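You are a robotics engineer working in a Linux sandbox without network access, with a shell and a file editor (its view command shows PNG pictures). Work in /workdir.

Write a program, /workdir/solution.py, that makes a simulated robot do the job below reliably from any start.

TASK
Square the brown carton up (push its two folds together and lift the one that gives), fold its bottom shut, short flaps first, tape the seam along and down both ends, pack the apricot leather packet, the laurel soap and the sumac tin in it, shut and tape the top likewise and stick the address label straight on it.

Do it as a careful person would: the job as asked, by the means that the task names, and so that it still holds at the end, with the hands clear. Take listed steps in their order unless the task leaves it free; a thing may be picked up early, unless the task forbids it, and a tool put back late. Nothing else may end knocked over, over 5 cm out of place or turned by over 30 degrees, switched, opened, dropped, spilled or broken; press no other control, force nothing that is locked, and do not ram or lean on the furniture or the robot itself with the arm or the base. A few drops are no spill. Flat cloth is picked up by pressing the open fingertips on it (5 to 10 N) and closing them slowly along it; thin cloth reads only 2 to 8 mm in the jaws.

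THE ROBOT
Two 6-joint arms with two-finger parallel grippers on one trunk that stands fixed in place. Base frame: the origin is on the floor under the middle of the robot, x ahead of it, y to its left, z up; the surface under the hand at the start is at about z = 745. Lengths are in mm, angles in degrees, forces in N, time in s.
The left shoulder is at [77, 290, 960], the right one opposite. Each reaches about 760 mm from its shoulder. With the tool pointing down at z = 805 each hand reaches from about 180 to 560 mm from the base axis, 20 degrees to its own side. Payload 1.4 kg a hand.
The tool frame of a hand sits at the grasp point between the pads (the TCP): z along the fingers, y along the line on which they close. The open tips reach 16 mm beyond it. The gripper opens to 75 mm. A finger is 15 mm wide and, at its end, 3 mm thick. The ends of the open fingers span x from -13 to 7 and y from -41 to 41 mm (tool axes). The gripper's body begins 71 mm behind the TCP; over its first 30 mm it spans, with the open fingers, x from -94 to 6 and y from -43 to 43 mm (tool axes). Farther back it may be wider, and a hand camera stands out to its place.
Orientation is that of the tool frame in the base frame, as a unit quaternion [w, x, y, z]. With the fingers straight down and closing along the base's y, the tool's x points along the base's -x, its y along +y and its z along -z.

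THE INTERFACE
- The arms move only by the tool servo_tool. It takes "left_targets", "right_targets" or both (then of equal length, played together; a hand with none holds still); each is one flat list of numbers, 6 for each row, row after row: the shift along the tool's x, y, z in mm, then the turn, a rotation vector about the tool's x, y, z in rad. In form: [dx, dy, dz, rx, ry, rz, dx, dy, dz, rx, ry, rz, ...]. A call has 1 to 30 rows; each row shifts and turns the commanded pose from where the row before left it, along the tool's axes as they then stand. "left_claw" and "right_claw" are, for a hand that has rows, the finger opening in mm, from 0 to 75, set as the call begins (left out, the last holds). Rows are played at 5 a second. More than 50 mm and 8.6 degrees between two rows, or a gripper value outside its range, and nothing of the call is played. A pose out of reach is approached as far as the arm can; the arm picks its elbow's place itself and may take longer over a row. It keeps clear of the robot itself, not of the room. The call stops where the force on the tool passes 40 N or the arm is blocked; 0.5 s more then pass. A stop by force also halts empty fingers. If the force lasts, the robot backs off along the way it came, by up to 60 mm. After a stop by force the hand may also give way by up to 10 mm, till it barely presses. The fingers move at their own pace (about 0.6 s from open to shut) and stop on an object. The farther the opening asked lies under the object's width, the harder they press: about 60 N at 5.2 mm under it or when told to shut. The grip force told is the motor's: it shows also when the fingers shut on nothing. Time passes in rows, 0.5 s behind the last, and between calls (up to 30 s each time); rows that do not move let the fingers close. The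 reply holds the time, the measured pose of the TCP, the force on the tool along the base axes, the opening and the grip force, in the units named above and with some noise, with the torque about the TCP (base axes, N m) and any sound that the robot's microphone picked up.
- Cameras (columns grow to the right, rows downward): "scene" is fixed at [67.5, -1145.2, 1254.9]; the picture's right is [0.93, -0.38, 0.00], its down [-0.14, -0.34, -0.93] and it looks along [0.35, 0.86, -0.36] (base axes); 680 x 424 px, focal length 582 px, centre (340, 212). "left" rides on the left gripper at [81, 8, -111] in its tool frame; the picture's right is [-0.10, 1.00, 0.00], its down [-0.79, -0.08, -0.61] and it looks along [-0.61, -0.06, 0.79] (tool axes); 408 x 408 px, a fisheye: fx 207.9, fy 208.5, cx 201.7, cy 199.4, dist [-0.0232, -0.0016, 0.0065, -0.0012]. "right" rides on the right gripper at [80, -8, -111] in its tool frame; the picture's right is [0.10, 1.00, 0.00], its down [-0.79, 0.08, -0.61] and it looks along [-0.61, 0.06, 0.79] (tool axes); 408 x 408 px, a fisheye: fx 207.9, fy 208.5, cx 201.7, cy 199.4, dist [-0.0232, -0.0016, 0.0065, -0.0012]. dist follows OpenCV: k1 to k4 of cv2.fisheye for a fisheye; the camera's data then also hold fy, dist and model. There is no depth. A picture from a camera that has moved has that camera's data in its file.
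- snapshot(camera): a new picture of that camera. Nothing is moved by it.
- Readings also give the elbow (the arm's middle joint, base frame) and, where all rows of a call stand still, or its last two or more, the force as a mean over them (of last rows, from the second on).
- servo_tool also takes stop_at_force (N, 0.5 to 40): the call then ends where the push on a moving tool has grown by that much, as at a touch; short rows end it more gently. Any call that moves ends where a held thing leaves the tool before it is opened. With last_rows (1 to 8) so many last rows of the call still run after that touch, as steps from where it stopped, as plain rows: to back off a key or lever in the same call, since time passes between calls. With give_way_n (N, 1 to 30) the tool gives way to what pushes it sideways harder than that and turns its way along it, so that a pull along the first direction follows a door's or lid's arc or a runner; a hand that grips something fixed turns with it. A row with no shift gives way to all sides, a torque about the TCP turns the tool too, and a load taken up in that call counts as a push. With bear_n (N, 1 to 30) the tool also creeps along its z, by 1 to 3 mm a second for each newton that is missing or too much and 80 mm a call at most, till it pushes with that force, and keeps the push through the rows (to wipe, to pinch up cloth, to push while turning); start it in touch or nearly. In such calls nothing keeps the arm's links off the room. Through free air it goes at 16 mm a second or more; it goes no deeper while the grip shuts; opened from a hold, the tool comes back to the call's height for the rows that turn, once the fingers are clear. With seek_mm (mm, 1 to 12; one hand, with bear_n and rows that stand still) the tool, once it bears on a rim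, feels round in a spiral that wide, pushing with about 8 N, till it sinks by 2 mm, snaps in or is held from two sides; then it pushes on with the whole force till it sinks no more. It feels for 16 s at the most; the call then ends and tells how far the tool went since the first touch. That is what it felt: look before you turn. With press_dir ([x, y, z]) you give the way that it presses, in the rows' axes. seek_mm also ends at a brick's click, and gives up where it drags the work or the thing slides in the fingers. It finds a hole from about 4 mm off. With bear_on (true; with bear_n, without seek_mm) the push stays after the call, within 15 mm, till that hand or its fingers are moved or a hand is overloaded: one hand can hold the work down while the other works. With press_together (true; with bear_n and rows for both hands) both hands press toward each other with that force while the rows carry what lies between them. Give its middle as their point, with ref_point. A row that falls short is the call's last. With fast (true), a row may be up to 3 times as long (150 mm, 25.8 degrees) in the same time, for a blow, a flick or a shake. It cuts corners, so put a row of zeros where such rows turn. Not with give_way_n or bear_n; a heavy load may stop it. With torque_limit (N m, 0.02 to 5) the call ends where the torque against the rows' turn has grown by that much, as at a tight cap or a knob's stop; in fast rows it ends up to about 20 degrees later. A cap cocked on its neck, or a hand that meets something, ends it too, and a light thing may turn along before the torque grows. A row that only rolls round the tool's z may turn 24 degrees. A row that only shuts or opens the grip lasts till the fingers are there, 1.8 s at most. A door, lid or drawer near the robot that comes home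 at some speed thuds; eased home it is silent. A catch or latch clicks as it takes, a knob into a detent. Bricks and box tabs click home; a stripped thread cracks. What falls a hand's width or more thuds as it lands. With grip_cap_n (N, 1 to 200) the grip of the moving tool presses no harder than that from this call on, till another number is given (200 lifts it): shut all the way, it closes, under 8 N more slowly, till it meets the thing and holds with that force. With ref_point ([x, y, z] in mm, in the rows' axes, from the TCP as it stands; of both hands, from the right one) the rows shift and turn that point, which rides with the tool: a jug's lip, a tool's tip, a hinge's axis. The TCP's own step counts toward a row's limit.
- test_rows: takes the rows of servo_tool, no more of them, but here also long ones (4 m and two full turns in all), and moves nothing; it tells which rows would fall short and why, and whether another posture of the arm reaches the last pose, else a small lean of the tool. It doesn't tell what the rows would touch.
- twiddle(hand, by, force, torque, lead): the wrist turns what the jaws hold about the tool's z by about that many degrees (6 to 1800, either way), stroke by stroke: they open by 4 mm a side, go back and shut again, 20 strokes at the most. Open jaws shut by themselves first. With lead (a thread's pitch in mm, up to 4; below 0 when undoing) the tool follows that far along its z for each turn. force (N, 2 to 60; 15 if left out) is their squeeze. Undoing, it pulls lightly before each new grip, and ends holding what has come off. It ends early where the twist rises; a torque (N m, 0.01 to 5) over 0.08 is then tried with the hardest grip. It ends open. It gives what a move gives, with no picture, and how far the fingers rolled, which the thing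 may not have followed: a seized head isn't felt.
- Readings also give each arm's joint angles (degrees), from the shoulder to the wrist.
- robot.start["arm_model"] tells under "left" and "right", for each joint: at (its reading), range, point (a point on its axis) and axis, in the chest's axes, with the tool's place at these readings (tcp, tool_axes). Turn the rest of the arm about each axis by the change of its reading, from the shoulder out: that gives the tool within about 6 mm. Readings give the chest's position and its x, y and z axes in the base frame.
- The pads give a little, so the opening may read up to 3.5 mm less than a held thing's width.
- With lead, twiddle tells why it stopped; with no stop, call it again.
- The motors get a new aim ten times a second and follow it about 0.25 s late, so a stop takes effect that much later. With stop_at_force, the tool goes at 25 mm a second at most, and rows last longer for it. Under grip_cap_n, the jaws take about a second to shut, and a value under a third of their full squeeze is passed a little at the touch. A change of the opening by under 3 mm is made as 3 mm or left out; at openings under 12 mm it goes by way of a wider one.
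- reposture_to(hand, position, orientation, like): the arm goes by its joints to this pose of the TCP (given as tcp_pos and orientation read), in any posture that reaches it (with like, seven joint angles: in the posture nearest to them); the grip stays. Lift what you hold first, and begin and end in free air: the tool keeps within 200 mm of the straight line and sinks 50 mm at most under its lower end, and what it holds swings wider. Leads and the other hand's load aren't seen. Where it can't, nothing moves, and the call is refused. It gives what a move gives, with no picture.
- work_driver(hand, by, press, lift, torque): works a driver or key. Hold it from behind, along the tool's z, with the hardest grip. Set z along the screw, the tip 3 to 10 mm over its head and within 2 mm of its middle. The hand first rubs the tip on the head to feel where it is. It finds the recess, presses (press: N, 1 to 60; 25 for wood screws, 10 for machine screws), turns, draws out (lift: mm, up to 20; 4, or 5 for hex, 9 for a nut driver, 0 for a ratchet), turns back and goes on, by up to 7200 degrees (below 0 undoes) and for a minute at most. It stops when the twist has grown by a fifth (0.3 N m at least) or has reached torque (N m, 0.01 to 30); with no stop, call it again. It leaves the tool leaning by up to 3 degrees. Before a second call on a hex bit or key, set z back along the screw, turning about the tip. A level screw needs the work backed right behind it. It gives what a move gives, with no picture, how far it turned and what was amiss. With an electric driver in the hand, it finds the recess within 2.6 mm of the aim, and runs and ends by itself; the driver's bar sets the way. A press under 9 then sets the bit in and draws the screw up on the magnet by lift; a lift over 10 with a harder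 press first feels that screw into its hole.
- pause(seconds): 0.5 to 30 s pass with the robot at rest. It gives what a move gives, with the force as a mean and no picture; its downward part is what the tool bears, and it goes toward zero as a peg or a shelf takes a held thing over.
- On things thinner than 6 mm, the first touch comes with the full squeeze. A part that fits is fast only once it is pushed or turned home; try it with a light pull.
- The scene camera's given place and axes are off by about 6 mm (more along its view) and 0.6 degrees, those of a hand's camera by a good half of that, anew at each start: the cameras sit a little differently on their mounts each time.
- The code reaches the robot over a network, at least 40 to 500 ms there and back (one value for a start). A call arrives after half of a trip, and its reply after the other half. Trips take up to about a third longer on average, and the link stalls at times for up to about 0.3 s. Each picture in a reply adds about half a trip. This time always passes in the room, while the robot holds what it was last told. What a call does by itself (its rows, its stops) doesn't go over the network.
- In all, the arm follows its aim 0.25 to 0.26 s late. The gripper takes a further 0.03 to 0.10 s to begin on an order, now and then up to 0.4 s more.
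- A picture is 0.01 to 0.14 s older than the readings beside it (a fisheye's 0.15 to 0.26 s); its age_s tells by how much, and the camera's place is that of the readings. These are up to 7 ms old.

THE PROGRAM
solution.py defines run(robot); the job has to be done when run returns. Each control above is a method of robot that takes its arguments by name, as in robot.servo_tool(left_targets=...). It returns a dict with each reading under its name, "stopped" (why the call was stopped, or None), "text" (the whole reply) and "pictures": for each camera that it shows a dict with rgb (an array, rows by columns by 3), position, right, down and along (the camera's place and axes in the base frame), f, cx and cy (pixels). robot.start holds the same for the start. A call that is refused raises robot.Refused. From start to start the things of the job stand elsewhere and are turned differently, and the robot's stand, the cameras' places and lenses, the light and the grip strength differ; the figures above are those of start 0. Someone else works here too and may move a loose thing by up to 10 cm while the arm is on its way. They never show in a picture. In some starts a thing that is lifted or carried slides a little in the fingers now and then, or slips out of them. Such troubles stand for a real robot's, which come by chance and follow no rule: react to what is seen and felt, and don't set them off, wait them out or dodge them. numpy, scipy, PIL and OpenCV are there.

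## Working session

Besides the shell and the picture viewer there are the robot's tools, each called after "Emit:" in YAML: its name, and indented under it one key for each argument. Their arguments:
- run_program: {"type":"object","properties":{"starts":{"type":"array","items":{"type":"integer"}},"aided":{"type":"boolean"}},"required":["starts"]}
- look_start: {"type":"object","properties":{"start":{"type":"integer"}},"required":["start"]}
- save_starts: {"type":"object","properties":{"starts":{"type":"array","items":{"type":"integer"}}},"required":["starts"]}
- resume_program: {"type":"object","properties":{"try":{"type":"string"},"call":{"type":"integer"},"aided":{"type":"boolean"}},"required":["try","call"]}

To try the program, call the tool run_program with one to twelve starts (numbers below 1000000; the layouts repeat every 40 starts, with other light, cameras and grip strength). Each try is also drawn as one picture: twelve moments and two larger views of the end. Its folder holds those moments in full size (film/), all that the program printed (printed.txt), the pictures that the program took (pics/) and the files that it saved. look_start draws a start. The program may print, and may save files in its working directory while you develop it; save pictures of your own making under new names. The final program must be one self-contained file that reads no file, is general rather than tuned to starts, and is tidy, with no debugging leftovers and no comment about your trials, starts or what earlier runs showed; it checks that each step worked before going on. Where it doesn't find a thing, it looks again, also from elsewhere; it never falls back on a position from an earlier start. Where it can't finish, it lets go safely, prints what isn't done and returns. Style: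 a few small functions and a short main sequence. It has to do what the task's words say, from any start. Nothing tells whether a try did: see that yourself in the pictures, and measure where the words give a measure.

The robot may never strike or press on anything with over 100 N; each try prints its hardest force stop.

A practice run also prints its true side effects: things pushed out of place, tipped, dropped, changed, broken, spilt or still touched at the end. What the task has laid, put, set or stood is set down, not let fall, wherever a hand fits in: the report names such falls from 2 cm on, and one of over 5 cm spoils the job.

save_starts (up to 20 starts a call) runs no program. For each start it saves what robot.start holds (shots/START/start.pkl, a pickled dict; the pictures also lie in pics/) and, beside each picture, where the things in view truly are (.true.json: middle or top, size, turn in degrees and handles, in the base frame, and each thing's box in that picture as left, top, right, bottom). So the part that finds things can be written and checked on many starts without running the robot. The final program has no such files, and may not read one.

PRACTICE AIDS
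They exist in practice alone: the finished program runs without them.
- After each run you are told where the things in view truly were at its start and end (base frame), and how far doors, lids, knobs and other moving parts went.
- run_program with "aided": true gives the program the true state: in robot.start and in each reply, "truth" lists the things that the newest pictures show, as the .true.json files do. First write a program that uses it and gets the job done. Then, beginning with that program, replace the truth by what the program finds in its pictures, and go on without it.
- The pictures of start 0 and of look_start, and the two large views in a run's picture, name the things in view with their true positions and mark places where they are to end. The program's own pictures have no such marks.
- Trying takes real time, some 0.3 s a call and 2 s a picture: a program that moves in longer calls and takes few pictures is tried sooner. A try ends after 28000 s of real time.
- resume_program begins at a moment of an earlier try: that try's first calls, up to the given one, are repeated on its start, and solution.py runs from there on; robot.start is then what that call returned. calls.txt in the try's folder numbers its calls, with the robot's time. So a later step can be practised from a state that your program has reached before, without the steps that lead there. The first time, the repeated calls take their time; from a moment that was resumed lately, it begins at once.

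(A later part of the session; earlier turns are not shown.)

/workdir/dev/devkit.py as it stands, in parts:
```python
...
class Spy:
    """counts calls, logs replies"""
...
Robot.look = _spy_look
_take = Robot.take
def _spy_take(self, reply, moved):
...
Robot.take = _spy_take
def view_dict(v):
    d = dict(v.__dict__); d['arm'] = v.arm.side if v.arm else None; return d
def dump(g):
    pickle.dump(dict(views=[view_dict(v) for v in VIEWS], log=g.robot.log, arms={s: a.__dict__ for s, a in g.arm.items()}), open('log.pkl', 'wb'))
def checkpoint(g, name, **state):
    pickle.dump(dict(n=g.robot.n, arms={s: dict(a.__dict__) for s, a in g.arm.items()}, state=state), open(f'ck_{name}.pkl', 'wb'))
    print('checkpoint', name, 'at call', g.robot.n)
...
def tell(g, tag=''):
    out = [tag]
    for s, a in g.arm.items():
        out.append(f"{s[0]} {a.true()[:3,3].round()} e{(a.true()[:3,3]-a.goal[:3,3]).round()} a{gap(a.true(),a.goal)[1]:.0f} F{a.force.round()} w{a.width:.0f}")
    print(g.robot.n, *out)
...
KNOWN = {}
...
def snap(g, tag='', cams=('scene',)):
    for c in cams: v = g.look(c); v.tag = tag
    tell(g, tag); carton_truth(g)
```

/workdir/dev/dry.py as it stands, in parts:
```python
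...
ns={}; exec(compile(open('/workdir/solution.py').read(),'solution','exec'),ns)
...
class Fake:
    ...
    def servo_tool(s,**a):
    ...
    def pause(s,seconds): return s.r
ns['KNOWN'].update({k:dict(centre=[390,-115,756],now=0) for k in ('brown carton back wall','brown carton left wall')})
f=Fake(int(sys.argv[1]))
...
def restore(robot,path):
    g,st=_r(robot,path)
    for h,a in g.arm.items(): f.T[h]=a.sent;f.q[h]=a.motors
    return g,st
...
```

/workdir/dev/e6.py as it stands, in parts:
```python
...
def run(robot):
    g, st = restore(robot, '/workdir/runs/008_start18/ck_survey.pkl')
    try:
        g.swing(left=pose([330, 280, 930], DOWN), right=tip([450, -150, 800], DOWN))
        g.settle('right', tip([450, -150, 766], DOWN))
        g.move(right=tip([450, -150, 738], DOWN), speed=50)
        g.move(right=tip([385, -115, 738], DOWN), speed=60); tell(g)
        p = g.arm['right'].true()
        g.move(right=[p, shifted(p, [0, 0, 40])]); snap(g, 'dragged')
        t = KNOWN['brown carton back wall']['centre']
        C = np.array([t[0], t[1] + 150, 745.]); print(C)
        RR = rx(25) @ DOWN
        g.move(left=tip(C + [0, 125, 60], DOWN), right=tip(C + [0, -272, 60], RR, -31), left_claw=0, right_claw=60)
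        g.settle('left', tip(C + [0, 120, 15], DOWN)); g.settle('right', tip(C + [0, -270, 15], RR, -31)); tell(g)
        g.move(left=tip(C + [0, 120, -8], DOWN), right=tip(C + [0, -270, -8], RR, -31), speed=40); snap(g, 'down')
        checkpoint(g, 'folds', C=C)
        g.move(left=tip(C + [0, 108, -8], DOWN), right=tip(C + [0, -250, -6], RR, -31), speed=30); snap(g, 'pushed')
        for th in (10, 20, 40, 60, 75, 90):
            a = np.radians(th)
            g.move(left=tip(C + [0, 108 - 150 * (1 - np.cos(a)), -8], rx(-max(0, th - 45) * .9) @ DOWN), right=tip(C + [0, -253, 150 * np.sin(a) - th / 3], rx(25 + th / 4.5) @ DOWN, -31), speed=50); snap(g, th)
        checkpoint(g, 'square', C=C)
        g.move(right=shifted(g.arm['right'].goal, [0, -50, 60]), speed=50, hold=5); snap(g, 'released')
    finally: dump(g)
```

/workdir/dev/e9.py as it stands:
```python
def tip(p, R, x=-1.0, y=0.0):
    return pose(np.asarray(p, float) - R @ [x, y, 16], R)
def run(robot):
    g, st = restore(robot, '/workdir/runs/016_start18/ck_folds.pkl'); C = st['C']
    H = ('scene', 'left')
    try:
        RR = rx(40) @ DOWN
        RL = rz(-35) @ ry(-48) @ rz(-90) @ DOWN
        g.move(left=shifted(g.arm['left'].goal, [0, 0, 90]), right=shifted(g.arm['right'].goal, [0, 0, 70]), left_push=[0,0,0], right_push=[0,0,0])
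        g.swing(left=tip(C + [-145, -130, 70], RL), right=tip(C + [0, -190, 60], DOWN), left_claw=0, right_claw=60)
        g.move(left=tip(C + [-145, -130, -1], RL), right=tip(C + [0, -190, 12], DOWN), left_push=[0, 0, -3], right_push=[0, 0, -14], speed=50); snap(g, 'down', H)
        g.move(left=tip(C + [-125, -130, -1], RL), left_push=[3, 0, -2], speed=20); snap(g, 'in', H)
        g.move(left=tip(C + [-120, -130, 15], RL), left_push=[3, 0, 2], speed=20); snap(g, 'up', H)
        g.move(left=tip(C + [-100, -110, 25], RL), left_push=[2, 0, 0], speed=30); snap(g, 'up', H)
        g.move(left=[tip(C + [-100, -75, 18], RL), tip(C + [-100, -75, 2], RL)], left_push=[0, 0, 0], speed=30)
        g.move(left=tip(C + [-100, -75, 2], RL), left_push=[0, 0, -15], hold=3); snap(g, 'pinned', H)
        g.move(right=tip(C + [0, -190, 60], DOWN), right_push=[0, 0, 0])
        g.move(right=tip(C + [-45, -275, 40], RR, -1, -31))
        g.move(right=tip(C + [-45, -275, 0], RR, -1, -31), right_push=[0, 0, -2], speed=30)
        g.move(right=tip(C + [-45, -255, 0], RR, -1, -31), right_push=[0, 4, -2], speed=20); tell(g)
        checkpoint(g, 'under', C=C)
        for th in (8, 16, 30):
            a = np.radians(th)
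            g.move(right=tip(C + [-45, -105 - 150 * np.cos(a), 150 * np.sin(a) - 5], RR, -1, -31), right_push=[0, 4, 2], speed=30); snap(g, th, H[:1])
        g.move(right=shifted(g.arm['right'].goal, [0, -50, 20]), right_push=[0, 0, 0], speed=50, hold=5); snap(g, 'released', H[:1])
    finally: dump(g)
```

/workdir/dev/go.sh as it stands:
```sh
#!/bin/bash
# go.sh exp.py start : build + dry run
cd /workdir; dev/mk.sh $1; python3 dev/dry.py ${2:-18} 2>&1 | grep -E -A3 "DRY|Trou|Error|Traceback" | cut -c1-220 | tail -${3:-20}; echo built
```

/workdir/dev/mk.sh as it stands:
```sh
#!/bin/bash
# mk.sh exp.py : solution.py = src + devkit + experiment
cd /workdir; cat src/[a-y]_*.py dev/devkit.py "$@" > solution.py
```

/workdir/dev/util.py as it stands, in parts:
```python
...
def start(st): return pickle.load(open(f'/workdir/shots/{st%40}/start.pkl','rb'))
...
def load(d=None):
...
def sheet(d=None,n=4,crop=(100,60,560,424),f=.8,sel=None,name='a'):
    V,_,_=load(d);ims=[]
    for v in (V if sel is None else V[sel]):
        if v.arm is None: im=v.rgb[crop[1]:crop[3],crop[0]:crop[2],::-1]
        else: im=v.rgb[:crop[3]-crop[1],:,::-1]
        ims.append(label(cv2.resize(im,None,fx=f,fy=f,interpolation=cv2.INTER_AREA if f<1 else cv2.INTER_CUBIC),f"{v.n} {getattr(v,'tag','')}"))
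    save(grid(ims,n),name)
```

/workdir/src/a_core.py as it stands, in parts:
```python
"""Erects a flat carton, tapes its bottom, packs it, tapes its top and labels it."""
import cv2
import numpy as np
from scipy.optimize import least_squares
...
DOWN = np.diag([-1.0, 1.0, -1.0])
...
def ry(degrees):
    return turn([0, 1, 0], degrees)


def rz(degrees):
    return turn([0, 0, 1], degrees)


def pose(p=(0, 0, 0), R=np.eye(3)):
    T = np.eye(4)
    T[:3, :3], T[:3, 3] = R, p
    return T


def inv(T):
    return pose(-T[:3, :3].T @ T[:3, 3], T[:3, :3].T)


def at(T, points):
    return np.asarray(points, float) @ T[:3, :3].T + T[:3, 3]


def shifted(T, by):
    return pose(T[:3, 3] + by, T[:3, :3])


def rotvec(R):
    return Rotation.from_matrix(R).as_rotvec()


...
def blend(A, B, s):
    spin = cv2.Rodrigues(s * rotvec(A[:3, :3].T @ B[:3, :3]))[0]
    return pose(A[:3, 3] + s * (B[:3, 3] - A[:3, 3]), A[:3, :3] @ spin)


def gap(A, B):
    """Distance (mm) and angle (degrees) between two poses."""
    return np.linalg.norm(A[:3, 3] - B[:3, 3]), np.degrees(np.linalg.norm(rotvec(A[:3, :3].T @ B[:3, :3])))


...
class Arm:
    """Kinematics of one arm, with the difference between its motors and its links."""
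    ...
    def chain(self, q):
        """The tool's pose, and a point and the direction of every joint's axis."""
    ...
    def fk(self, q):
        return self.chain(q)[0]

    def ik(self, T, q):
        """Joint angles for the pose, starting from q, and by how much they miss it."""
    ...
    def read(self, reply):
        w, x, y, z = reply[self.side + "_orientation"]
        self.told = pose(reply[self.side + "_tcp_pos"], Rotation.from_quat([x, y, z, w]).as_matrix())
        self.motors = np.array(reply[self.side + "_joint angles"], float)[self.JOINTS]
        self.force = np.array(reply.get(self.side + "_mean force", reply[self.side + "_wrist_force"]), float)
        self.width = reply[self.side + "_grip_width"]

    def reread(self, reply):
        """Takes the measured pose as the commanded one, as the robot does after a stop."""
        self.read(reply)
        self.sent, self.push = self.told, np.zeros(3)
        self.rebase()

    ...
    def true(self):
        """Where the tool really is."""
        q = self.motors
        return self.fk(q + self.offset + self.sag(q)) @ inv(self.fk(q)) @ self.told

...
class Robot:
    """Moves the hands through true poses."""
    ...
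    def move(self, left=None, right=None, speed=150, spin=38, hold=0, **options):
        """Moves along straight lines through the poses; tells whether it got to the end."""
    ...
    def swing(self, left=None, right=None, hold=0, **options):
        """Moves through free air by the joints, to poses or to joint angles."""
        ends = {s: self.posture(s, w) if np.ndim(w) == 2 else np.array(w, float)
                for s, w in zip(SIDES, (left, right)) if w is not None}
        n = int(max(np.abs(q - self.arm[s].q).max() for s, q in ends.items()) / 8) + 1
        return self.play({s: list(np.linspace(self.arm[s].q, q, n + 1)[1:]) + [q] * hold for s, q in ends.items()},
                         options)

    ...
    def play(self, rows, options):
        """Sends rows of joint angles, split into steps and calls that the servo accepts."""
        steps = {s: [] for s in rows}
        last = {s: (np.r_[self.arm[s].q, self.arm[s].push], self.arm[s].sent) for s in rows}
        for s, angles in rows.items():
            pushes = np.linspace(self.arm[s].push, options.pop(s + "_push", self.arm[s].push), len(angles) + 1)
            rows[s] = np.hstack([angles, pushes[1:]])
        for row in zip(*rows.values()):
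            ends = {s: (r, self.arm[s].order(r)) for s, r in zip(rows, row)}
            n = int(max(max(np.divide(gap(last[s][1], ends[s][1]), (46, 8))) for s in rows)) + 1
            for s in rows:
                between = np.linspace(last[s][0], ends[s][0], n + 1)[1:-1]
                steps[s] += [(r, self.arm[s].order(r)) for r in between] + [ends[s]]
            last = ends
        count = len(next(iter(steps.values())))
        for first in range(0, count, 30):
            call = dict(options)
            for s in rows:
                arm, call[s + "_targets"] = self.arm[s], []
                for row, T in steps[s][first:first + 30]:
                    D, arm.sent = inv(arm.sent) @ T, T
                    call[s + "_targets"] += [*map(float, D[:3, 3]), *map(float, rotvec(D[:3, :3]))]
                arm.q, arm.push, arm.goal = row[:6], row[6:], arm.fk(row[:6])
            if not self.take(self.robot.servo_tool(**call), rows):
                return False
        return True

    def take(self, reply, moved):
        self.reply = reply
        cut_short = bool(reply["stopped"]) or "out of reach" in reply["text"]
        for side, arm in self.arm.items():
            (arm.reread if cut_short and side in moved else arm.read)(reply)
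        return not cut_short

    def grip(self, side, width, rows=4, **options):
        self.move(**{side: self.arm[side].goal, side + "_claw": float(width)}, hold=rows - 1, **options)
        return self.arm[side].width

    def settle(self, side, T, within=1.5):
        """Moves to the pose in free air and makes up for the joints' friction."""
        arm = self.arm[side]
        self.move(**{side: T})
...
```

View /workdir/v/a.png

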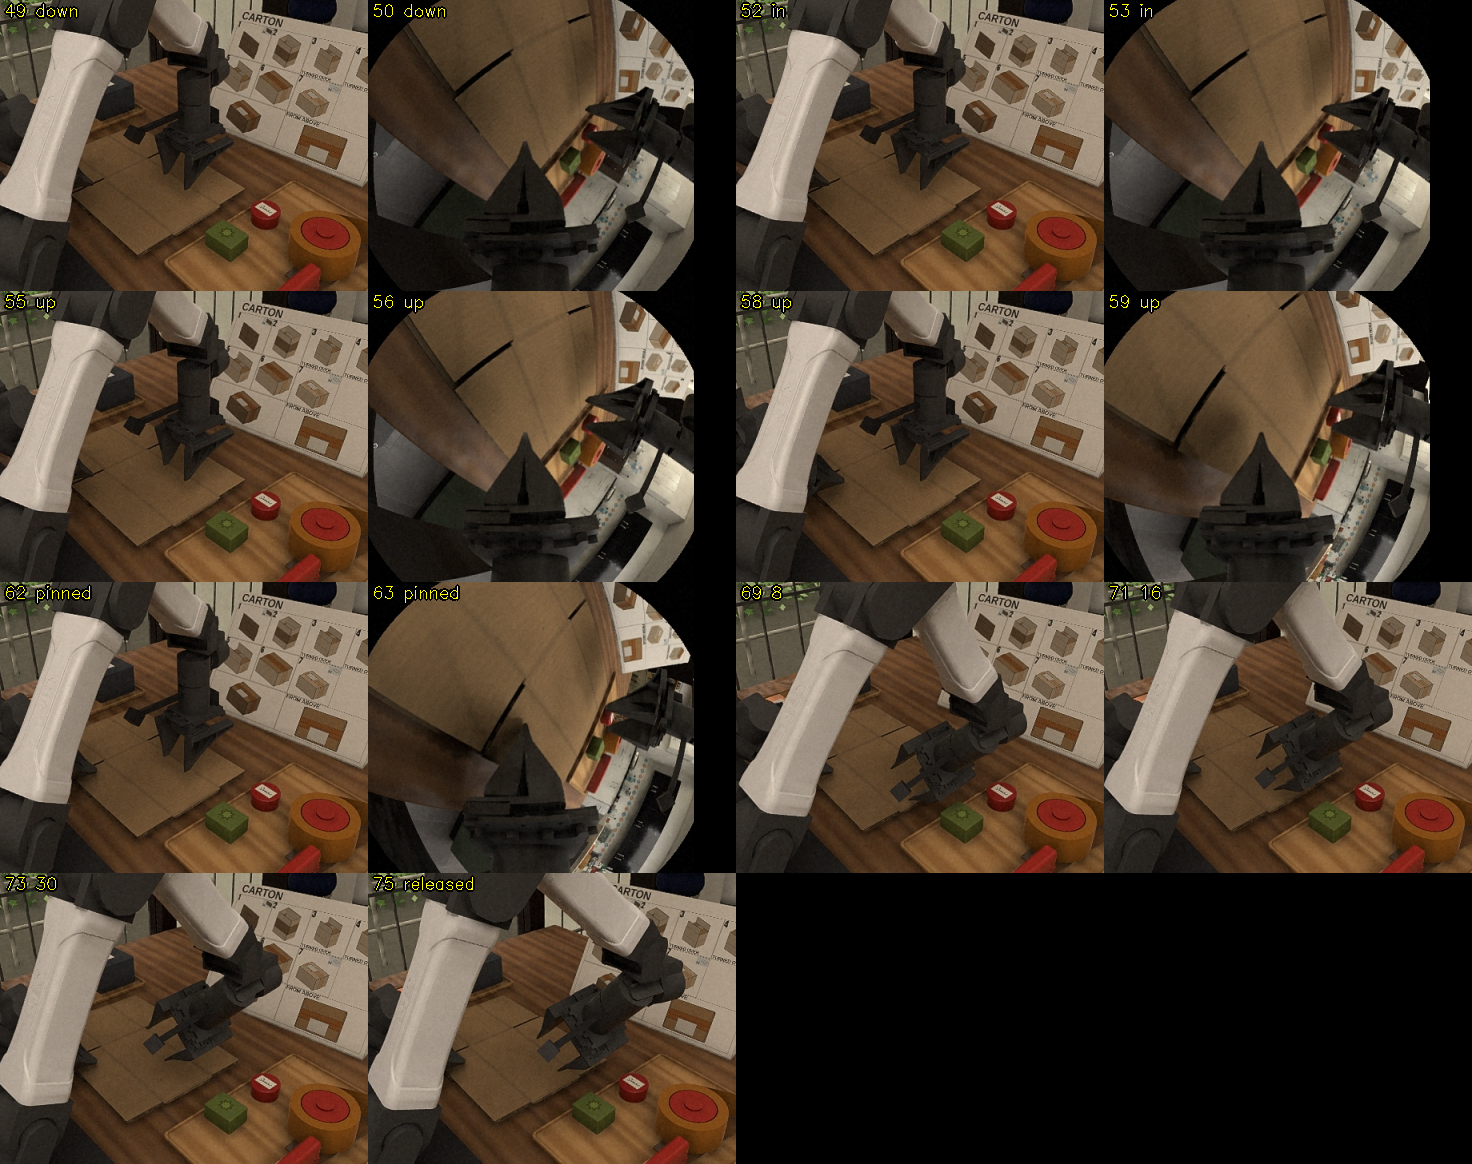

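```bash
cd /workdir; cat > dev/e10.py <<'E'
import re
def run(robot):
    g = Robot(Spy(robot)); a = g.arm['left']; out = []
    g.swing(right=[-60, 0, 100, 60, 90, 0])
    first = True
    for y in (300, 150, 0):
      for z in (765, 830, 900, 980):
        for tilt, roll in ((0, 0), (25, 0), (45, -90), (45, 0), (70, 0)):
          for head in (0, -45):
            if tilt == 0 and head: continue
            R = rz(head) @ ry(-tilt) @ rz(roll) @ DOWN
            Ts = [pose([x, y, z], R) for x in range(480, 120, -12)]
            q = np.array([20, 10, 90, 50, 90, roll * .5]); ok = []
            for T in Ts:
                q2, m = a.ik(T, q)
                if m < 1: ok.append((T, q2)); q = q2
                elif ok: break
            if not ok: continue
            rows, last = [], a.sent
            for T, q in ok:
                D = inv(last) @ T; last = T; rows += [*map(float, D[:3, 3]), *map(float, rotvec(D[:3, :3]))]
            t = robot.test_rows(left_targets=rows)['text']
            if first and 'body' in t: print(t); first = False
            out.append((y, z, tilt, roll, head, ok, t))
    pickle.dump(out, open('map.pkl', 'wb'))
E
dev/mk.sh dev/e10.py
```

```text
(no output)
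```

Emit:
run_program:
  starts: [18]

```text
start 18: the program ran to its end; ended at 17 s after 105 calls; force stops 0; side effects: none; picture: runs/020_start18/film.png
truly, at the start (base frame, mm): apricot leather packet middle [364.0, 280.0, 760.0], turned -90.0 degrees; brown carton inside top [400.0, 2.0, 823.0], turned -90.0 degrees; laurel soap middle [399.0, -300.0, 766.0], turned -88.0 degrees; sumac tin middle [499.0, -301.0, 763.0], turned -92.0 degrees; address label middle [502.0, 279.0, 825.0], turned -90.0 degrees; brown carton back bottom flap middle [356.0, -148.0, 756.0], turned to 0.0 degrees (shut 90.0, open 0.0); brown carton left bottom flap middle [360.0, 37.0, 753.0], turned to 0.0 degrees (shut 90.0, open 0.0); brown carton right bottom flap middle [360.0, -183.0, 749.0], turned to -0.0 degrees (shut 90.0, open 0.0); brown carton front bottom flap middle [356.0, 2.0, 747.0], turned to 0.0 degrees (shut 90.0, open 0.0); brown carton back wall middle [450.0, -148.0, 756.0], turned to 178.0 degrees (shut 90.0, open 0.0); brown carton left wall middle [450.0, 37.0, 753.0], turned to 2.0 degrees (shut 90.0, open 0.0); label tray middle [459.0, 279.0, 751.0], turned -90.0 degrees; brown carton left top flap middle [540.0, 37.0, 753.0], turned to 0.0 degrees (shut 90.0, open 0.0); brown carton back top flap middle [544.0, -148.0, 756.0], turned to 0.0 degrees (shut 90.0, open 0.0); brown carton right top flap middle [540.0, -183.0, 749.0], turned to -0.0 degrees (shut 90.0, open 0.0); label feeder middle [535.0, 279.0, 787.0], turned -90.0 degrees
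truly, at the end (base frame, mm): apricot leather packet middle [364.0, 280.0, 760.0], turned -90.0 degrees; brown carton inside top [400.0, 2.0, 823.0], turned -90.0 degrees; laurel soap middle [399.0, -300.0, 766.0], turned -88.0 degrees; sumac tin middle [499.0, -301.0, 763.0], turned -92.0 degrees; address label middle [502.0, 279.0, 825.0], turned -90.0 degrees; brown carton left bottom flap middle [360.0, 37.0, 753.0], turned to 0.0 degrees (shut 90.0, open 0.0); brown carton front bottom flap middle [356.0, 2.0, 747.0], turned to 0.0 degrees (shut 90.0, open 0.0); brown carton left wall middle [450.0, 37.0, 753.0], turned to 2.0 degrees (shut 90.0, open 0.0); brown carton back bottom flap middle [356.0, -148.0, 756.0], turned to 0.0 degrees (shut 90.0, open 0.0); red tape gun middle [458.0, -429.0, 779.0], turned -2.0 degrees; label tray middle [459.0, 279.0, 751.0], turned -90.0 degrees; brown carton left top flap middle [540.0, 37.0, 753.0], turned to 0.0 degrees (shut 90.0, open 0.0); brown carton right bottom flap middle [360.0, -183.0, 749.0], turned to -0.0 degrees (shut 90.0, open 0.0); brown carton back wall middle [450.0, -148.0, 756.0], turned to 178.0 degrees (shut 90.0, open 0.0); tape gun tray middle [461.0, -385.0, 751.0], turned -92.0 degrees; label feeder middle [535.0, 279.0, 787.0], turned -90.0 degrees
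truly, parts that move: brown carton back bottom flap turns from 90 (shut) to 0 (open) degrees: 0 at the start, 0 to 0 on the way, 0 at the end; brown carton left bottom flap turns from 90 (shut) to 0 (open) degrees: 0 at the start, 0 to 0 on the way, 0 at the end; brown carton right bottom flap turns from 90 (shut) to 0 (open) degrees: -0 at the start, -0 to -0 on the way, -0 at the end; brown carton front bottom flap turns from 90 (shut) to 0 (open) degrees: 0 at the start, 0 to 0 on the way, 0 at the end; brown carton back wall turns from 90 (shut) to 0 (open) degrees: 178 at the start, 178 to 178 on the way, 178 at the end; brown carton left wall turns from 90 (shut) to 0 (open) degrees: 2 at the start, 2 to 2 on the way, 2 at the end; brown carton left top flap turns from 90 (shut) to 0 (open) degrees: 0 at the start, 0 to 0 on the way, 0 at the end; brown carton back top flap turns from 90 (shut) to 0 (open) degrees: 0 at the start, 0 to 0 on the way, 0 at the end
left hand would fall short: row 25, 26, 27, 28, 29, 30 (row 25: the arm would meet the robot's body; short by 13.0 mm and 0.0 degrees; no clear posture reaches the last pose from here)
```

```bash
cd /workdir/dev; cat > k1.py <<'E'
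from util import *
import re
a=Arm(start(18),'left')
for y,z,tilt,roll,head,ok,t in pickle.load(open('/workdir/runs/020_start18/map.pkl','rb')):
    m=re.search(r'row (\d+): ([^;]*); short by ([\d.]+) mm',t)
    if not m:
        continue
    k=int(m[1])-1; T,q=ok[max(k-1,0)]; F,p,d=a.chain(q)
    if 'body' in m[2]: print(y,z,tilt,roll,head,'k',k,'x',int(T[0,3]),'j5',at(F,[0,0,-175]).astype(int),'j4',p[3].astype(int),'cam',at(F,[81,8,-111]).astype(int),'cyl',at(F,[-44,0,-140]).astype(int))
E
python3 k1.py | awk 'NR%2==0' | head -45; python3 -c "
from util import *
a=Arm(start(18),'left'); F,p,d=a.chain(np.array([0,20,90,70,90,0.])); print(at(inv(F),p)); print(d@F[:3,:3])"
```

```text
300 765 25 0 0 k 15 x 312 j5 [238 300 923] j4 [ 250  299 1001] cam [191 308 831] cyl [292 300 910]
300 765 45 0 -45 k 18 x 276 j5 [188 387 888] j4 [189 351 982] cam [185 401 786] cyl [227 347 895]
300 830 0 0 0 k 22 x 228 j5 [ 227  300 1004] j4 [ 271  299 1070] cam [146 308 940] cyl [271 300 969]
300 830 25 0 -45 k 23 x 216 j5 [163 352 988] j4 [ 175  318 1070] cam [136 390 896] cyl [202 313 975]
300 830 45 0 -45 k 18 x 276 j5 [188 387 953] j4 [ 189  351 1047] cam [185 401 851] cyl [227 347 960]
300 900 0 0 0 k 23 x 216 j5 [ 215  300 1074] j4 [ 259  299 1140] cam [ 134  308 1010] cyl [ 259  300 1039]
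300 900 25 0 -45 k 25 x 192 j5 [ 139  352 1058] j4 [ 152  317 1140] cam [112 390 966] cyl [ 178  313 1045]
300 900 45 0 0 k 17 x 288 j5 [ 164  300 1023] j4 [ 149  299 1101] cam [152 308 921] cyl [ 220  300 1030]
300 900 70 0 -45 k 18 x 276 j5 [159 416 959] j4 [ 164  389 1070] cam [188 398 861] cyl [193 382 989]
300 980 45 -90 0 k 24 x 204 j5 [  80  300 1103] j4 [  68  285 1163] cam [ 131  381 1064] cyl [ 105  256 1078]
300 980 70 0 0 k 17 x 288 j5 [ 123  300 1039] j4 [  77  300 1103] cam [155 308 941] cyl [ 171  300 1069]
150 765 25 0 0 k 15 x 312 j5 [238 150 923] j4 [ 259  164 1003] cam [191 158 831] cyl [292 150 910]
150 765 45 -90 0 k 16 x 300 j5 [176 150 888] j4 [163 135 947] cam [227 231 849] cyl [201 106 863]
150 765 45 0 -45 k 18 x 276 j5 [188 237 888] j4 [170 236 966] cam [185 251 786] cyl [228 198 895]
150 830 25 0 0 k 25 x 192 j5 [118 150 988] j4 [ 151  165 1070] cam [ 71 158 896] cyl [172 150 975]
150 830 45 -90 0 k 19 x 264 j5 [140 150 953] j4 [ 134  131 1016] cam [191 231 914] cyl [165 106 928]
150 830 45 0 -45 k 18 x 276 j5 [188 237 953] j4 [ 170  236 1031] cam [185 251 851] cyl [227 198 960]
150 900 25 0 -45 k 23 x 216 j5 [ 163  202 1058] j4 [ 171  193 1136] cam [136 240 966] cyl [ 202  163 1045]
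150 900 45 0 -45 k 22 x 228 j5 [ 140  237 1023] j4 [ 126  244 1101] cam [137 251 921] cyl [ 180  198 1030]
150 980 45 -90 0 k 29 x 144 j5 [  20  150 1103] j4 [  24   93 1170] cam [  71  231 1064] cyl [  45  106 1078]
150 980 70 0 -45 k 22 x 228 j5 [ 111  266 1039] j4 [  72  291 1103] cam [140 249 941] cyl [ 145  232 1069]
0 765 25 0 0 k 15 x 312 j5 [238   0 923] j4 [ 269   15 1005] cam [191   8 831] cyl [292   0 910]
0 765 45 -90 0 k 16 x 300 j5 [176   0 888] j4 [174 -21 952] cam [227  81 849] cyl [201 -43 863]
0 765 45 0 0 k 14 x 324 j5 [200   0 888] j4 [220  28 979] cam [188   8 786] cyl [256   0 895]
0 765 70 0 0 k 12 x 348 j5 [183   0 824] j4 [181  51 910] cam [215   8 726] cyl [231   0 854]
0 830 25 0 0 k 25 x 192 j5 [118   0 988] j4 [ 158   10 1072] cam [ 71   8 896] cyl [172   0 975]
0 830 45 -90 0 k 19 x 264 j5 [140   0 953] j4 [ 142  -26 1019] cam [191  81 914] cyl [165 -43 928]
0 830 45 0 0 k 14 x 324 j5 [200   0 953] j4 [ 220   28 1044] cam [188   8 851] cyl [256   0 960]
0 830 70 0 0 k 14 x 324 j5 [159   0 889] j4 [162  49 979] cam [191   8 791] cyl [207   0 919]
0 900 45 0 0 k 29 x 144 j5 [  20    0 1023] j4 [  57    0 1122] cam [  8   8 921] cyl [  76    0 1030]
0 900 70 0 -45 k 18 x 276 j5 [159 116 959] j4 [ 141  159 1024] cam [188  99 861] cyl [193  82 989]
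0 980 70 0 0 k 26 x 180 j5 [  15    0 1039] j4 [  37  -13 1150] cam [ 47   8 941] cyl [  63    0 1069]
[[ 317.    -0.    21.3]
 [ 297.1   -0.1  -19.6]
 [ 206.8   -0.  -267.7]
 [ -43.9   -0.1 -240.3]
 [ -83.5   -0.  -166.3]
 [ -44.    -0.  -131. ]]
[[-0.  0.  1.]
 [-0.  1. -0.]
 [-0.  1. -0.]
 [-0.  1. -0.]
 [-1. -0. -0.]
 [ 0. -0. -1.]]
```

```bash
cd /workdir
python3 - <<'E'
s=open('dev/dry.py').read()
s=s.replace("                if e>6:","""                F,p,d=s.K[h].chain(s.q[h])
                for nm,c,rad in (('cam',ns['at'](F,[81,8,-111]),22),('j5',p[4]+d[4]*0,33),('j5b',p[4]-d[4]*45,33),('j5c',p[4]+d[4]*45,33),('body',ns['at'](F,[-75,0,-72]),35)):
                    if np.hypot(max(c[0]-163,0),max(c[2]-872,0))<rad and nm!='j5b': print('DRY: body',h,nm,c.round(),F[:3,3].round())
                    if c[2]-rad<745 and nm=='cam': print('DRY: table',h,nm,c.round())
                if e>6:""")
open('dev/dry.py','w').write(s)
s=open('dev/e9.py').read()
s=s.replace("""g, st = restore(robot, '/workdir/runs/016_start18/ck_folds.pkl'); C = st['C']""","g, st = restore(robot, '/workdir/runs/008_start18/ck_survey.pkl')")
s=s.replace("rz(-35) @ ry(-48)","rz(-25) @ ry(-45)")
s=s.replace("""        g.move(left=shifted(g.arm['left'].goal, [0, 0, 90]), right=shifted(g.arm['right'].goal, [0, 0, 70]), left_push=[0,0,0], right_push=[0,0,0])
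""","""        g.swing(left=pose([330, 280, 930], DOWN), right=tip([450, -150, 800], DOWN))
        g.move(right=tip([450, -150, 757], DOWN), right_push=[0, 0, -8], speed=50)
        g.move(right=tip([470, -95, 757], DOWN), speed=60); tell(g)
        g.move(right=g.arm['right'].true(), right_push=[0, 0, 0]); g.move(right=shifted(g.arm['right'].goal, [0, 0, 50])); snap(g, 'dragged')
        t = KNOWN['brown carton back wall']['centre']
        C = np.array([t[0], t[1] + 150, 745.]); print(C)
        checkpoint(g, 'dragged', C=C)
""")
s=s.replace("C + [-145, -130","C + [-142, -130")
open('dev/e9.py','w').write(s)
E
sed -i 's/centre=\[390,-115,756\]/centre=[465,-105,756]/' dev/dry.py; dev/go.sh dev/e9.py
```

```text
built
```

Emit:
resume_program:
  try: "008_start18"
  call: 25
  aided: true

```text
start 18: the program ran to its end; ended at 71 s after 35 calls; force stops 0; side effects: none; picture: runs/021_start18/film.png
truly, at the start (base frame, mm): apricot leather packet middle [364.0, 280.0, 760.0], turned -90.0 degrees; brown carton inside top [400.0, 2.0, 823.0], turned -90.0 degrees; laurel soap middle [399.0, -300.0, 766.0], turned -88.0 degrees; sumac tin middle [499.0, -301.0, 763.0], turned -92.0 degrees; address label middle [502.0, 279.0, 825.0], turned -90.0 degrees; brown carton back bottom flap middle [356.0, -148.0, 756.0], turned to 0.0 degrees (shut 90.0, open 0.0); brown carton left bottom flap middle [360.0, 37.0, 753.0], turned to 0.0 degrees (shut 90.0, open 0.0); brown carton right bottom flap middle [360.0, -183.0, 749.0], turned to -0.0 degrees (shut 90.0, open 0.0); brown carton front bottom flap middle [356.0, 2.0, 747.0], turned to 0.0 degrees (shut 90.0, open 0.0); brown carton back wall middle [450.0, -148.0, 756.0], turned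 to 178.0 degrees (shut 90.0, open 0.0); brown carton left wall middle [450.0, 37.0, 753.0], turned to 2.0 degrees (shut 90.0, open 0.0); label tray middle [459.0, 279.0, 751.0], turned -90.0 degrees; brown carton left top flap middle [540.0, 37.0, 753.0], turned to 0.0 degrees (shut 90.0, open 0.0); brown carton back top flap middle [544.0, -148.0, 756.0], turned to 0.0 degrees (shut 90.0, open 0.0); brown carton right top flap middle [540.0, -183.0, 749.0], turned to -0.0 degrees (shut 90.0, open 0.0); label feeder middle [535.0, 279.0, 787.0], turned -90.0 degrees
truly, at the end (base frame, mm): brown carton middle [526.0, 33.0, 747.0], turned -103.0 degrees; apricot leather packet middle [364.0, 280.0, 760.0], turned -90.0 degrees; brown carton inside top [478.0, 44.0, 823.0], turned -103.0 degrees; laurel soap middle [399.0, -296.0, 766.0], turned -87.0 degrees; sumac tin middle [499.0, -301.0, 763.0], turned -92.0 degrees; address label middle [502.0, 279.0, 825.0], turned -90.0 degrees; brown carton back bottom flap middle [401.0, -92.0, 756.0], turned to 0.4 degrees (shut 90.0, open 0.0); brown carton right bottom flap middle [397.0, -127.0, 749.0], turned to 0.0 degrees (shut 90.0, open 0.0); brown carton front bottom flap middle [435.0, 54.0, 747.0], turned to 0.0 degrees (shut 90.0, open 0.0); brown carton right wall middle [485.0, -147.0, 749.0], turned to 2.0 degrees (shut 90.0, open 0.0); brown carton back wall middle [493.0, -113.0, 756.0], turned to 178.0 degrees (shut 90.0, open 0.0); brown carton left bottom flap middle [446.0, 87.0, 753.0], turned to 0.0 degrees (shut 90.0, open 0.0); tape gun tray middle [461.0, -385.0, 751.0], turned -92.0 degrees; brown carton right top flap middle [573.0, -167.0, 749.0], turned to 0.0 degrees (shut 90.0, open 0.0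); brown carton back top flap middle [584.0, -134.0, 756.0], turned to 0.0 degrees (shut 90.0, open 0.0); red tape gun middle [458.0, -429.0, 779.0], turned -2.0 degrees
truly, parts that move: brown carton back bottom flap turns from 90 (shut) to 0 (open) degrees: 0 at the start, 0 to 0.6 on the way, 0.4 at the end; brown carton left bottom flap turns from 90 (shut) to 0 (open) degrees: 0 at the start, 0 to 0 on the way, 0 at the end; brown carton right bottom flap turns from 90 (shut) to 0 (open) degrees: -0 at the start, -0.1 to -0 on the way, 0 at the end; brown carton front bottom flap turns from 90 (shut) to 0 (open) degrees: 0 at the start, 0 to 0 on the way, 0 at the end; brown carton back wall turns from 90 (shut) to 0 (open) degrees: 178 at the start, 178 to 178 on the way, 178 at the end; brown carton left wall turns from 90 (shut) to 0 (open) degrees: 2 at the start, 2 to 2 on the way, 2 at the end; brown carton left top flap turns from 90 (shut) to 0 (open) degrees: 0 at the start, 0 to 0 on the way, 0 at the end; brown carton back top flap turns from 90 (shut) to 0 (open) degrees: 0 at the start, 0 to 0 on the way, 0 at the end
28  l [328. 280. 930.] e[-2.  0. -0.] a0 F[-0. -0. -0.] w75 r [ 457. -113.  769.] e[-12. -18.  -4.] a4 F[-7. -6.  4.] w75
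31 dragged l [328. 280. 930.] e[-2.  0. -0.] a0 F[-2. -0. -0.] w75 r [ 458. -114.  818.] e[ 1. -1. -0.] a0 F[ 1. -0. -1.] w75
     B178 Bb0 Bt0 C[454  30 747]y-87t0 Fb0 Ft0 L2 Lt0 R2 Rb-0 Rt-0
[461.  31. 745.]
checkpoint dragged at call 31
  call 33 STOP ["left hand out of reach, approached as far as the arm can: row 8 (row 8: the arm would meet the robot's body; short by 5.0 mm and 0.0 degrees)"]
35 down l [305. -90. 764.] e[0. 0. 0.] a0 F[-3.  4.  7.] w0 r [ 450. -164.  765.] e[0. 0. 0.] a0 F[-2. -1. 12.] w60
     B178 Bb0 Bt0 C[454  30 751]y-87t2 Fb0 Ft0 L2 Lb0 R2 Rb-0 Rt0
38 in l [319. -97. 762.] e[-8. -4.  6.] a2 F[-12.   5.  13.] w0 r [ 462. -163.  764.] e[12.  0. -1.] a3 F[ 0. -1. 10.] w60
     B178 Bb0 Bt0 C[460  28 751]y-84t2 Fb0 Ft0 L2 Lb0 R2 Rb-0 Rt0
41 up l [323. -97. 765.] e[-8. -3. -7.] a1 F[-10.   7.   4.] w0 r [ 464. -164.  764.] e[14.  0. -1.] a3 F[ 0. -2. 12.] w60
     B178 Bb0 Bt0 C[462  28 751]y-84t2 Fb0 Ft0 L2 Lb0 R2 Rb-0 Rt0
44 up l [327. -94. 766.] e[-24. -20. -16.] a6 F[-9. -4.  4.] w0 r [ 467. -163.  764.] e[17.  1. -1.] a4 F[ 2. -1. 12.] w60
     B178 Bb0 Bt0 C[466  28 751]y-84t2 Fb0 Ft0 L2 Lb0 R2 Rb-0 Rt0
48 pinned l [342. -63. 758.] e[ -9. -24.   0.] a6 F[-13.   7.  26.] w0 r [ 473. -160.  764.] e[23.  4. -1.] a5 F[ 2. -1. 10.] w60
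     B178 Bb1 Bt0 C[510  31 751]y-97t2 Fb0 Ft0 L2 Lb0 R2 Rb-0 Rt0
52  l [339. -61. 749.] e[-12. -22. -10.] a6 F[-10.   4.  22.] w0 r [ 411. -202.  780.] e[-4.  8.  3.] a4 F[-1. -2. 11.] w60
checkpoint under at call 52
54 8 l [339. -61. 749.] e[-12. -22. -10.] a6 F[-10.   4.  22.] w0 r [ 406. -197.  783.] e[ -9.  12. -10.] a5 F[ 4. -2. -0.] w60
     B178 Bb0 Bt0 C[526  33 751]y-103t2 Fb0 L2 Lb0 Rb0 Rt0
56 16 l [339. -60. 749.] e[-12. -22. -10.] a6 F[-11.   3.  22.] w0 r [ 407. -191.  796.] e[ -8.  14. -17.] a4 F[ 0.  0. -1.] w60
     B178 Bb0 Bt0 C[526  33 747]y-103t0 Fb0 L2 Lb0 R2 Rb0 Rt0
58 30 l [339. -60. 749.] e[-12. -22. -10.] a6 F[-9.  3. 21.] w0 r [ 407. -176.  829.] e[ -8.  14. -18.] a4 F[-0. -0. -1.] w60
     B178 Bb0 Bt0 C[526  33 747]y-103t0 Fb0 L2 Lb0 R2 Rb0 Rt0
60 released l [339. -60. 749.] e[-12. -22. -10.] a6 F[-10.   4.  21.] w0 r [ 408. -240.  841.] e[ -7.   0. -26.] a2 F[-2.  1.  0.] w60
     B178 Bb0 Bt0 C[526  33 747]y-103t0 Fb0 Lb0 R2 Rb0 Rt0
```

```bash
cd /workdir/dev; python3 -c "from util import *; sheet(f=.7,n=4,sel=slice(2,None))"
```

```text
(no output)
```

View /workdir/v/a.png

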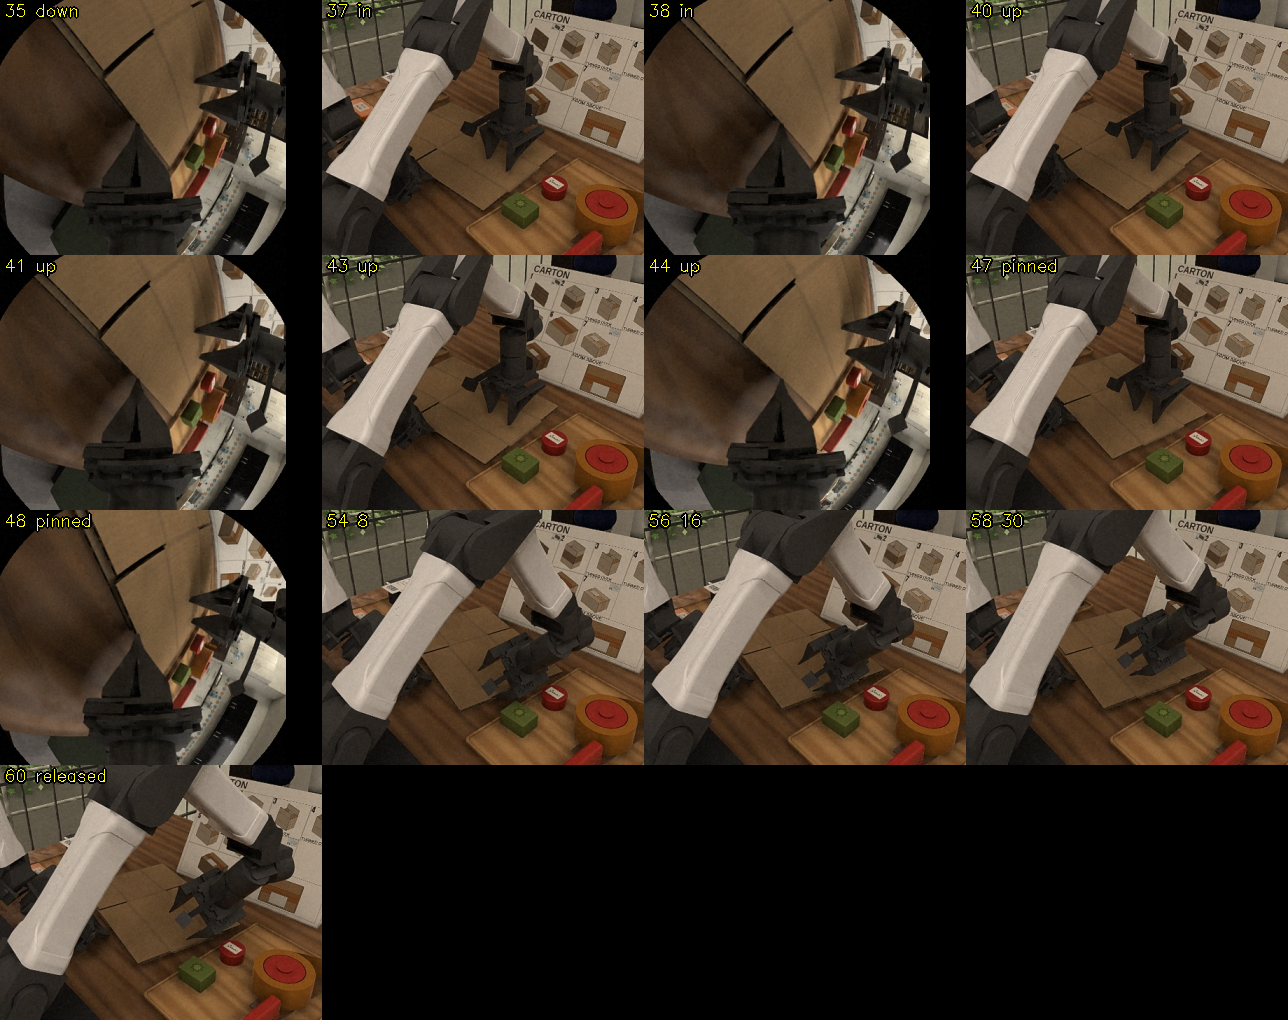

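```bash
cd /workdir; python3 - <<'E'
s=open('src/a_core.py').read()
a=s.index('        count = len(next(iter(steps.values())))'); b=s.index('    def grip(self')
s=s[:a]+'''        count = len(next(iter(steps.values())))
        return all(self.send({s: steps[s][first:first + 30] for s in rows}, options) for first in range(0, count, 30))

    def send(self, steps, options):
        call = dict(options)
        for side, part in steps.items():
            poses = [self.arm[side].sent] + [T for _, T in part]
            call[side + "_targets"] = [float(v) for A, B in zip(poses, poses[1:]) for D in [inv(A) @ B]
                                       for v in (*D[:3, 3], *rotvec(D[:3, :3]))]
        self.reply = reply = self.robot.servo_tool(**call)
        short = re.findall(r"(\\w+) hand out of reach[^\\n]*?\\(row (\\d+):[^\\n]*?short by ([\\d.]+) mm", reply["text"])
        for side, arm in self.arm.items():
            arm.read(reply)
            if side in steps and reply["stopped"]:
                arm.reread(reply)
            elif side in steps:
                k = int(short[0][1]) - 1 if short else len(steps[side]) - 1
                before = steps[side][k - 1] if k else (np.r_[arm.q, arm.push], arm.sent)
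                row, T = steps[side][k]
                lost = sum(float(mm) for hand, _, mm in short if hand == side) / (gap(before[1], T)[0] + 1e-6)
                row, arm.sent = row + min(lost, 1) * (before[0] - row), blend(T, before[1], min(lost, 1))
                arm.q, arm.push, arm.goal = row[:6], row[6:], arm.fk(row[:6])
        return not (reply["stopped"] or short)

'''+s[b:]
s=s.replace('import cv2\n','import re\n\nimport cv2\n',1)
open('src/a_core.py','w').write(s)
s=open('dev/devkit.py').read()
a=s.index('_take = Robot.take'); b=s.index('def view_dict')
s=s[:a]+'''_send = Robot.send
def _spy_send(self, steps, options):
    ok = _send(self, steps, options); self.robot.log[-1][2]['sent'] = {s: a.sent for s, a in self.arm.items()}
    return ok
Robot.send = _spy_send
'''+s[b:]
open('dev/devkit.py','w').write(s)
s=open('dev/e9.py').read()
a=s.index("        g.swing(left=pose([330"); b=s.index("        g.move(left=tip(C + [-125")
s=s[:a]+"""        C = np.array([454, 30, 745.])
        g.move(right=tip(C + [0, -75, 50], DOWN), right_claw=40)
        g.move(right=tip(C + [0, -75, 10], DOWN), right_push=[0, 0, -14], speed=50)
        g.move(right=tip(C + [25, -72, 10], DOWN), right_push=[4, 0, -14], speed=50); g.move(right=g.arm['right'].goal, right_push=[0, 0, -14]); snap(g)
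        t = KNOWN['brown carton back wall']['centre']
        C = np.array([t[0], t[1] + 150, 745.]); print(C)
        g.swing(left=tip(C + [-145, -130, 70], RL), left_claw=0)
        g.move(left=tip(C + [-145, -130, -1], RL), left_push=[0, 0, -3], speed=50); snap(g, 'down', H)
        checkpoint(g, 'down', C=C)
"""+s[b:]
s=s.replace("008_start18/ck_survey","021_start18/ck_dragged").replace("g.move(right=tip(C + [0, -190, 60], DOWN)","g.move(right=tip(C + [0, -75, 60], DOWN)")
open('dev/e9.py','w').write(s)
E
sed -i 's/centre=\[465,-105,756\]/centre=[478,-118,756]/' dev/dry.py; dev/go.sh dev/e9.py
```

```text
Traceback (most recent call last):
  File "/workdir/dev/dry.py", line 36, in <module>
    os.chdir('/tmp'); ns['run'](f)
                      ~~~~~~~~~^^^
--
Trouble: the right hand cannot reach [475. -67. 819.]
built
```

```bash
cd /workdir; sed -i 's/, 50\], DOWN)/, 50], RP)/; s/, 10\], DOWN)/, 10], RP)/; s/, 60\], DOWN)/, 60], RP)/; s/        RR = rx(40) @ DOWN/        RR = rx(40) @ DOWN; RP = ry(-15) @ DOWN/' dev/e9.py;  dev/go.sh dev/e9.py
```

```text
built
```

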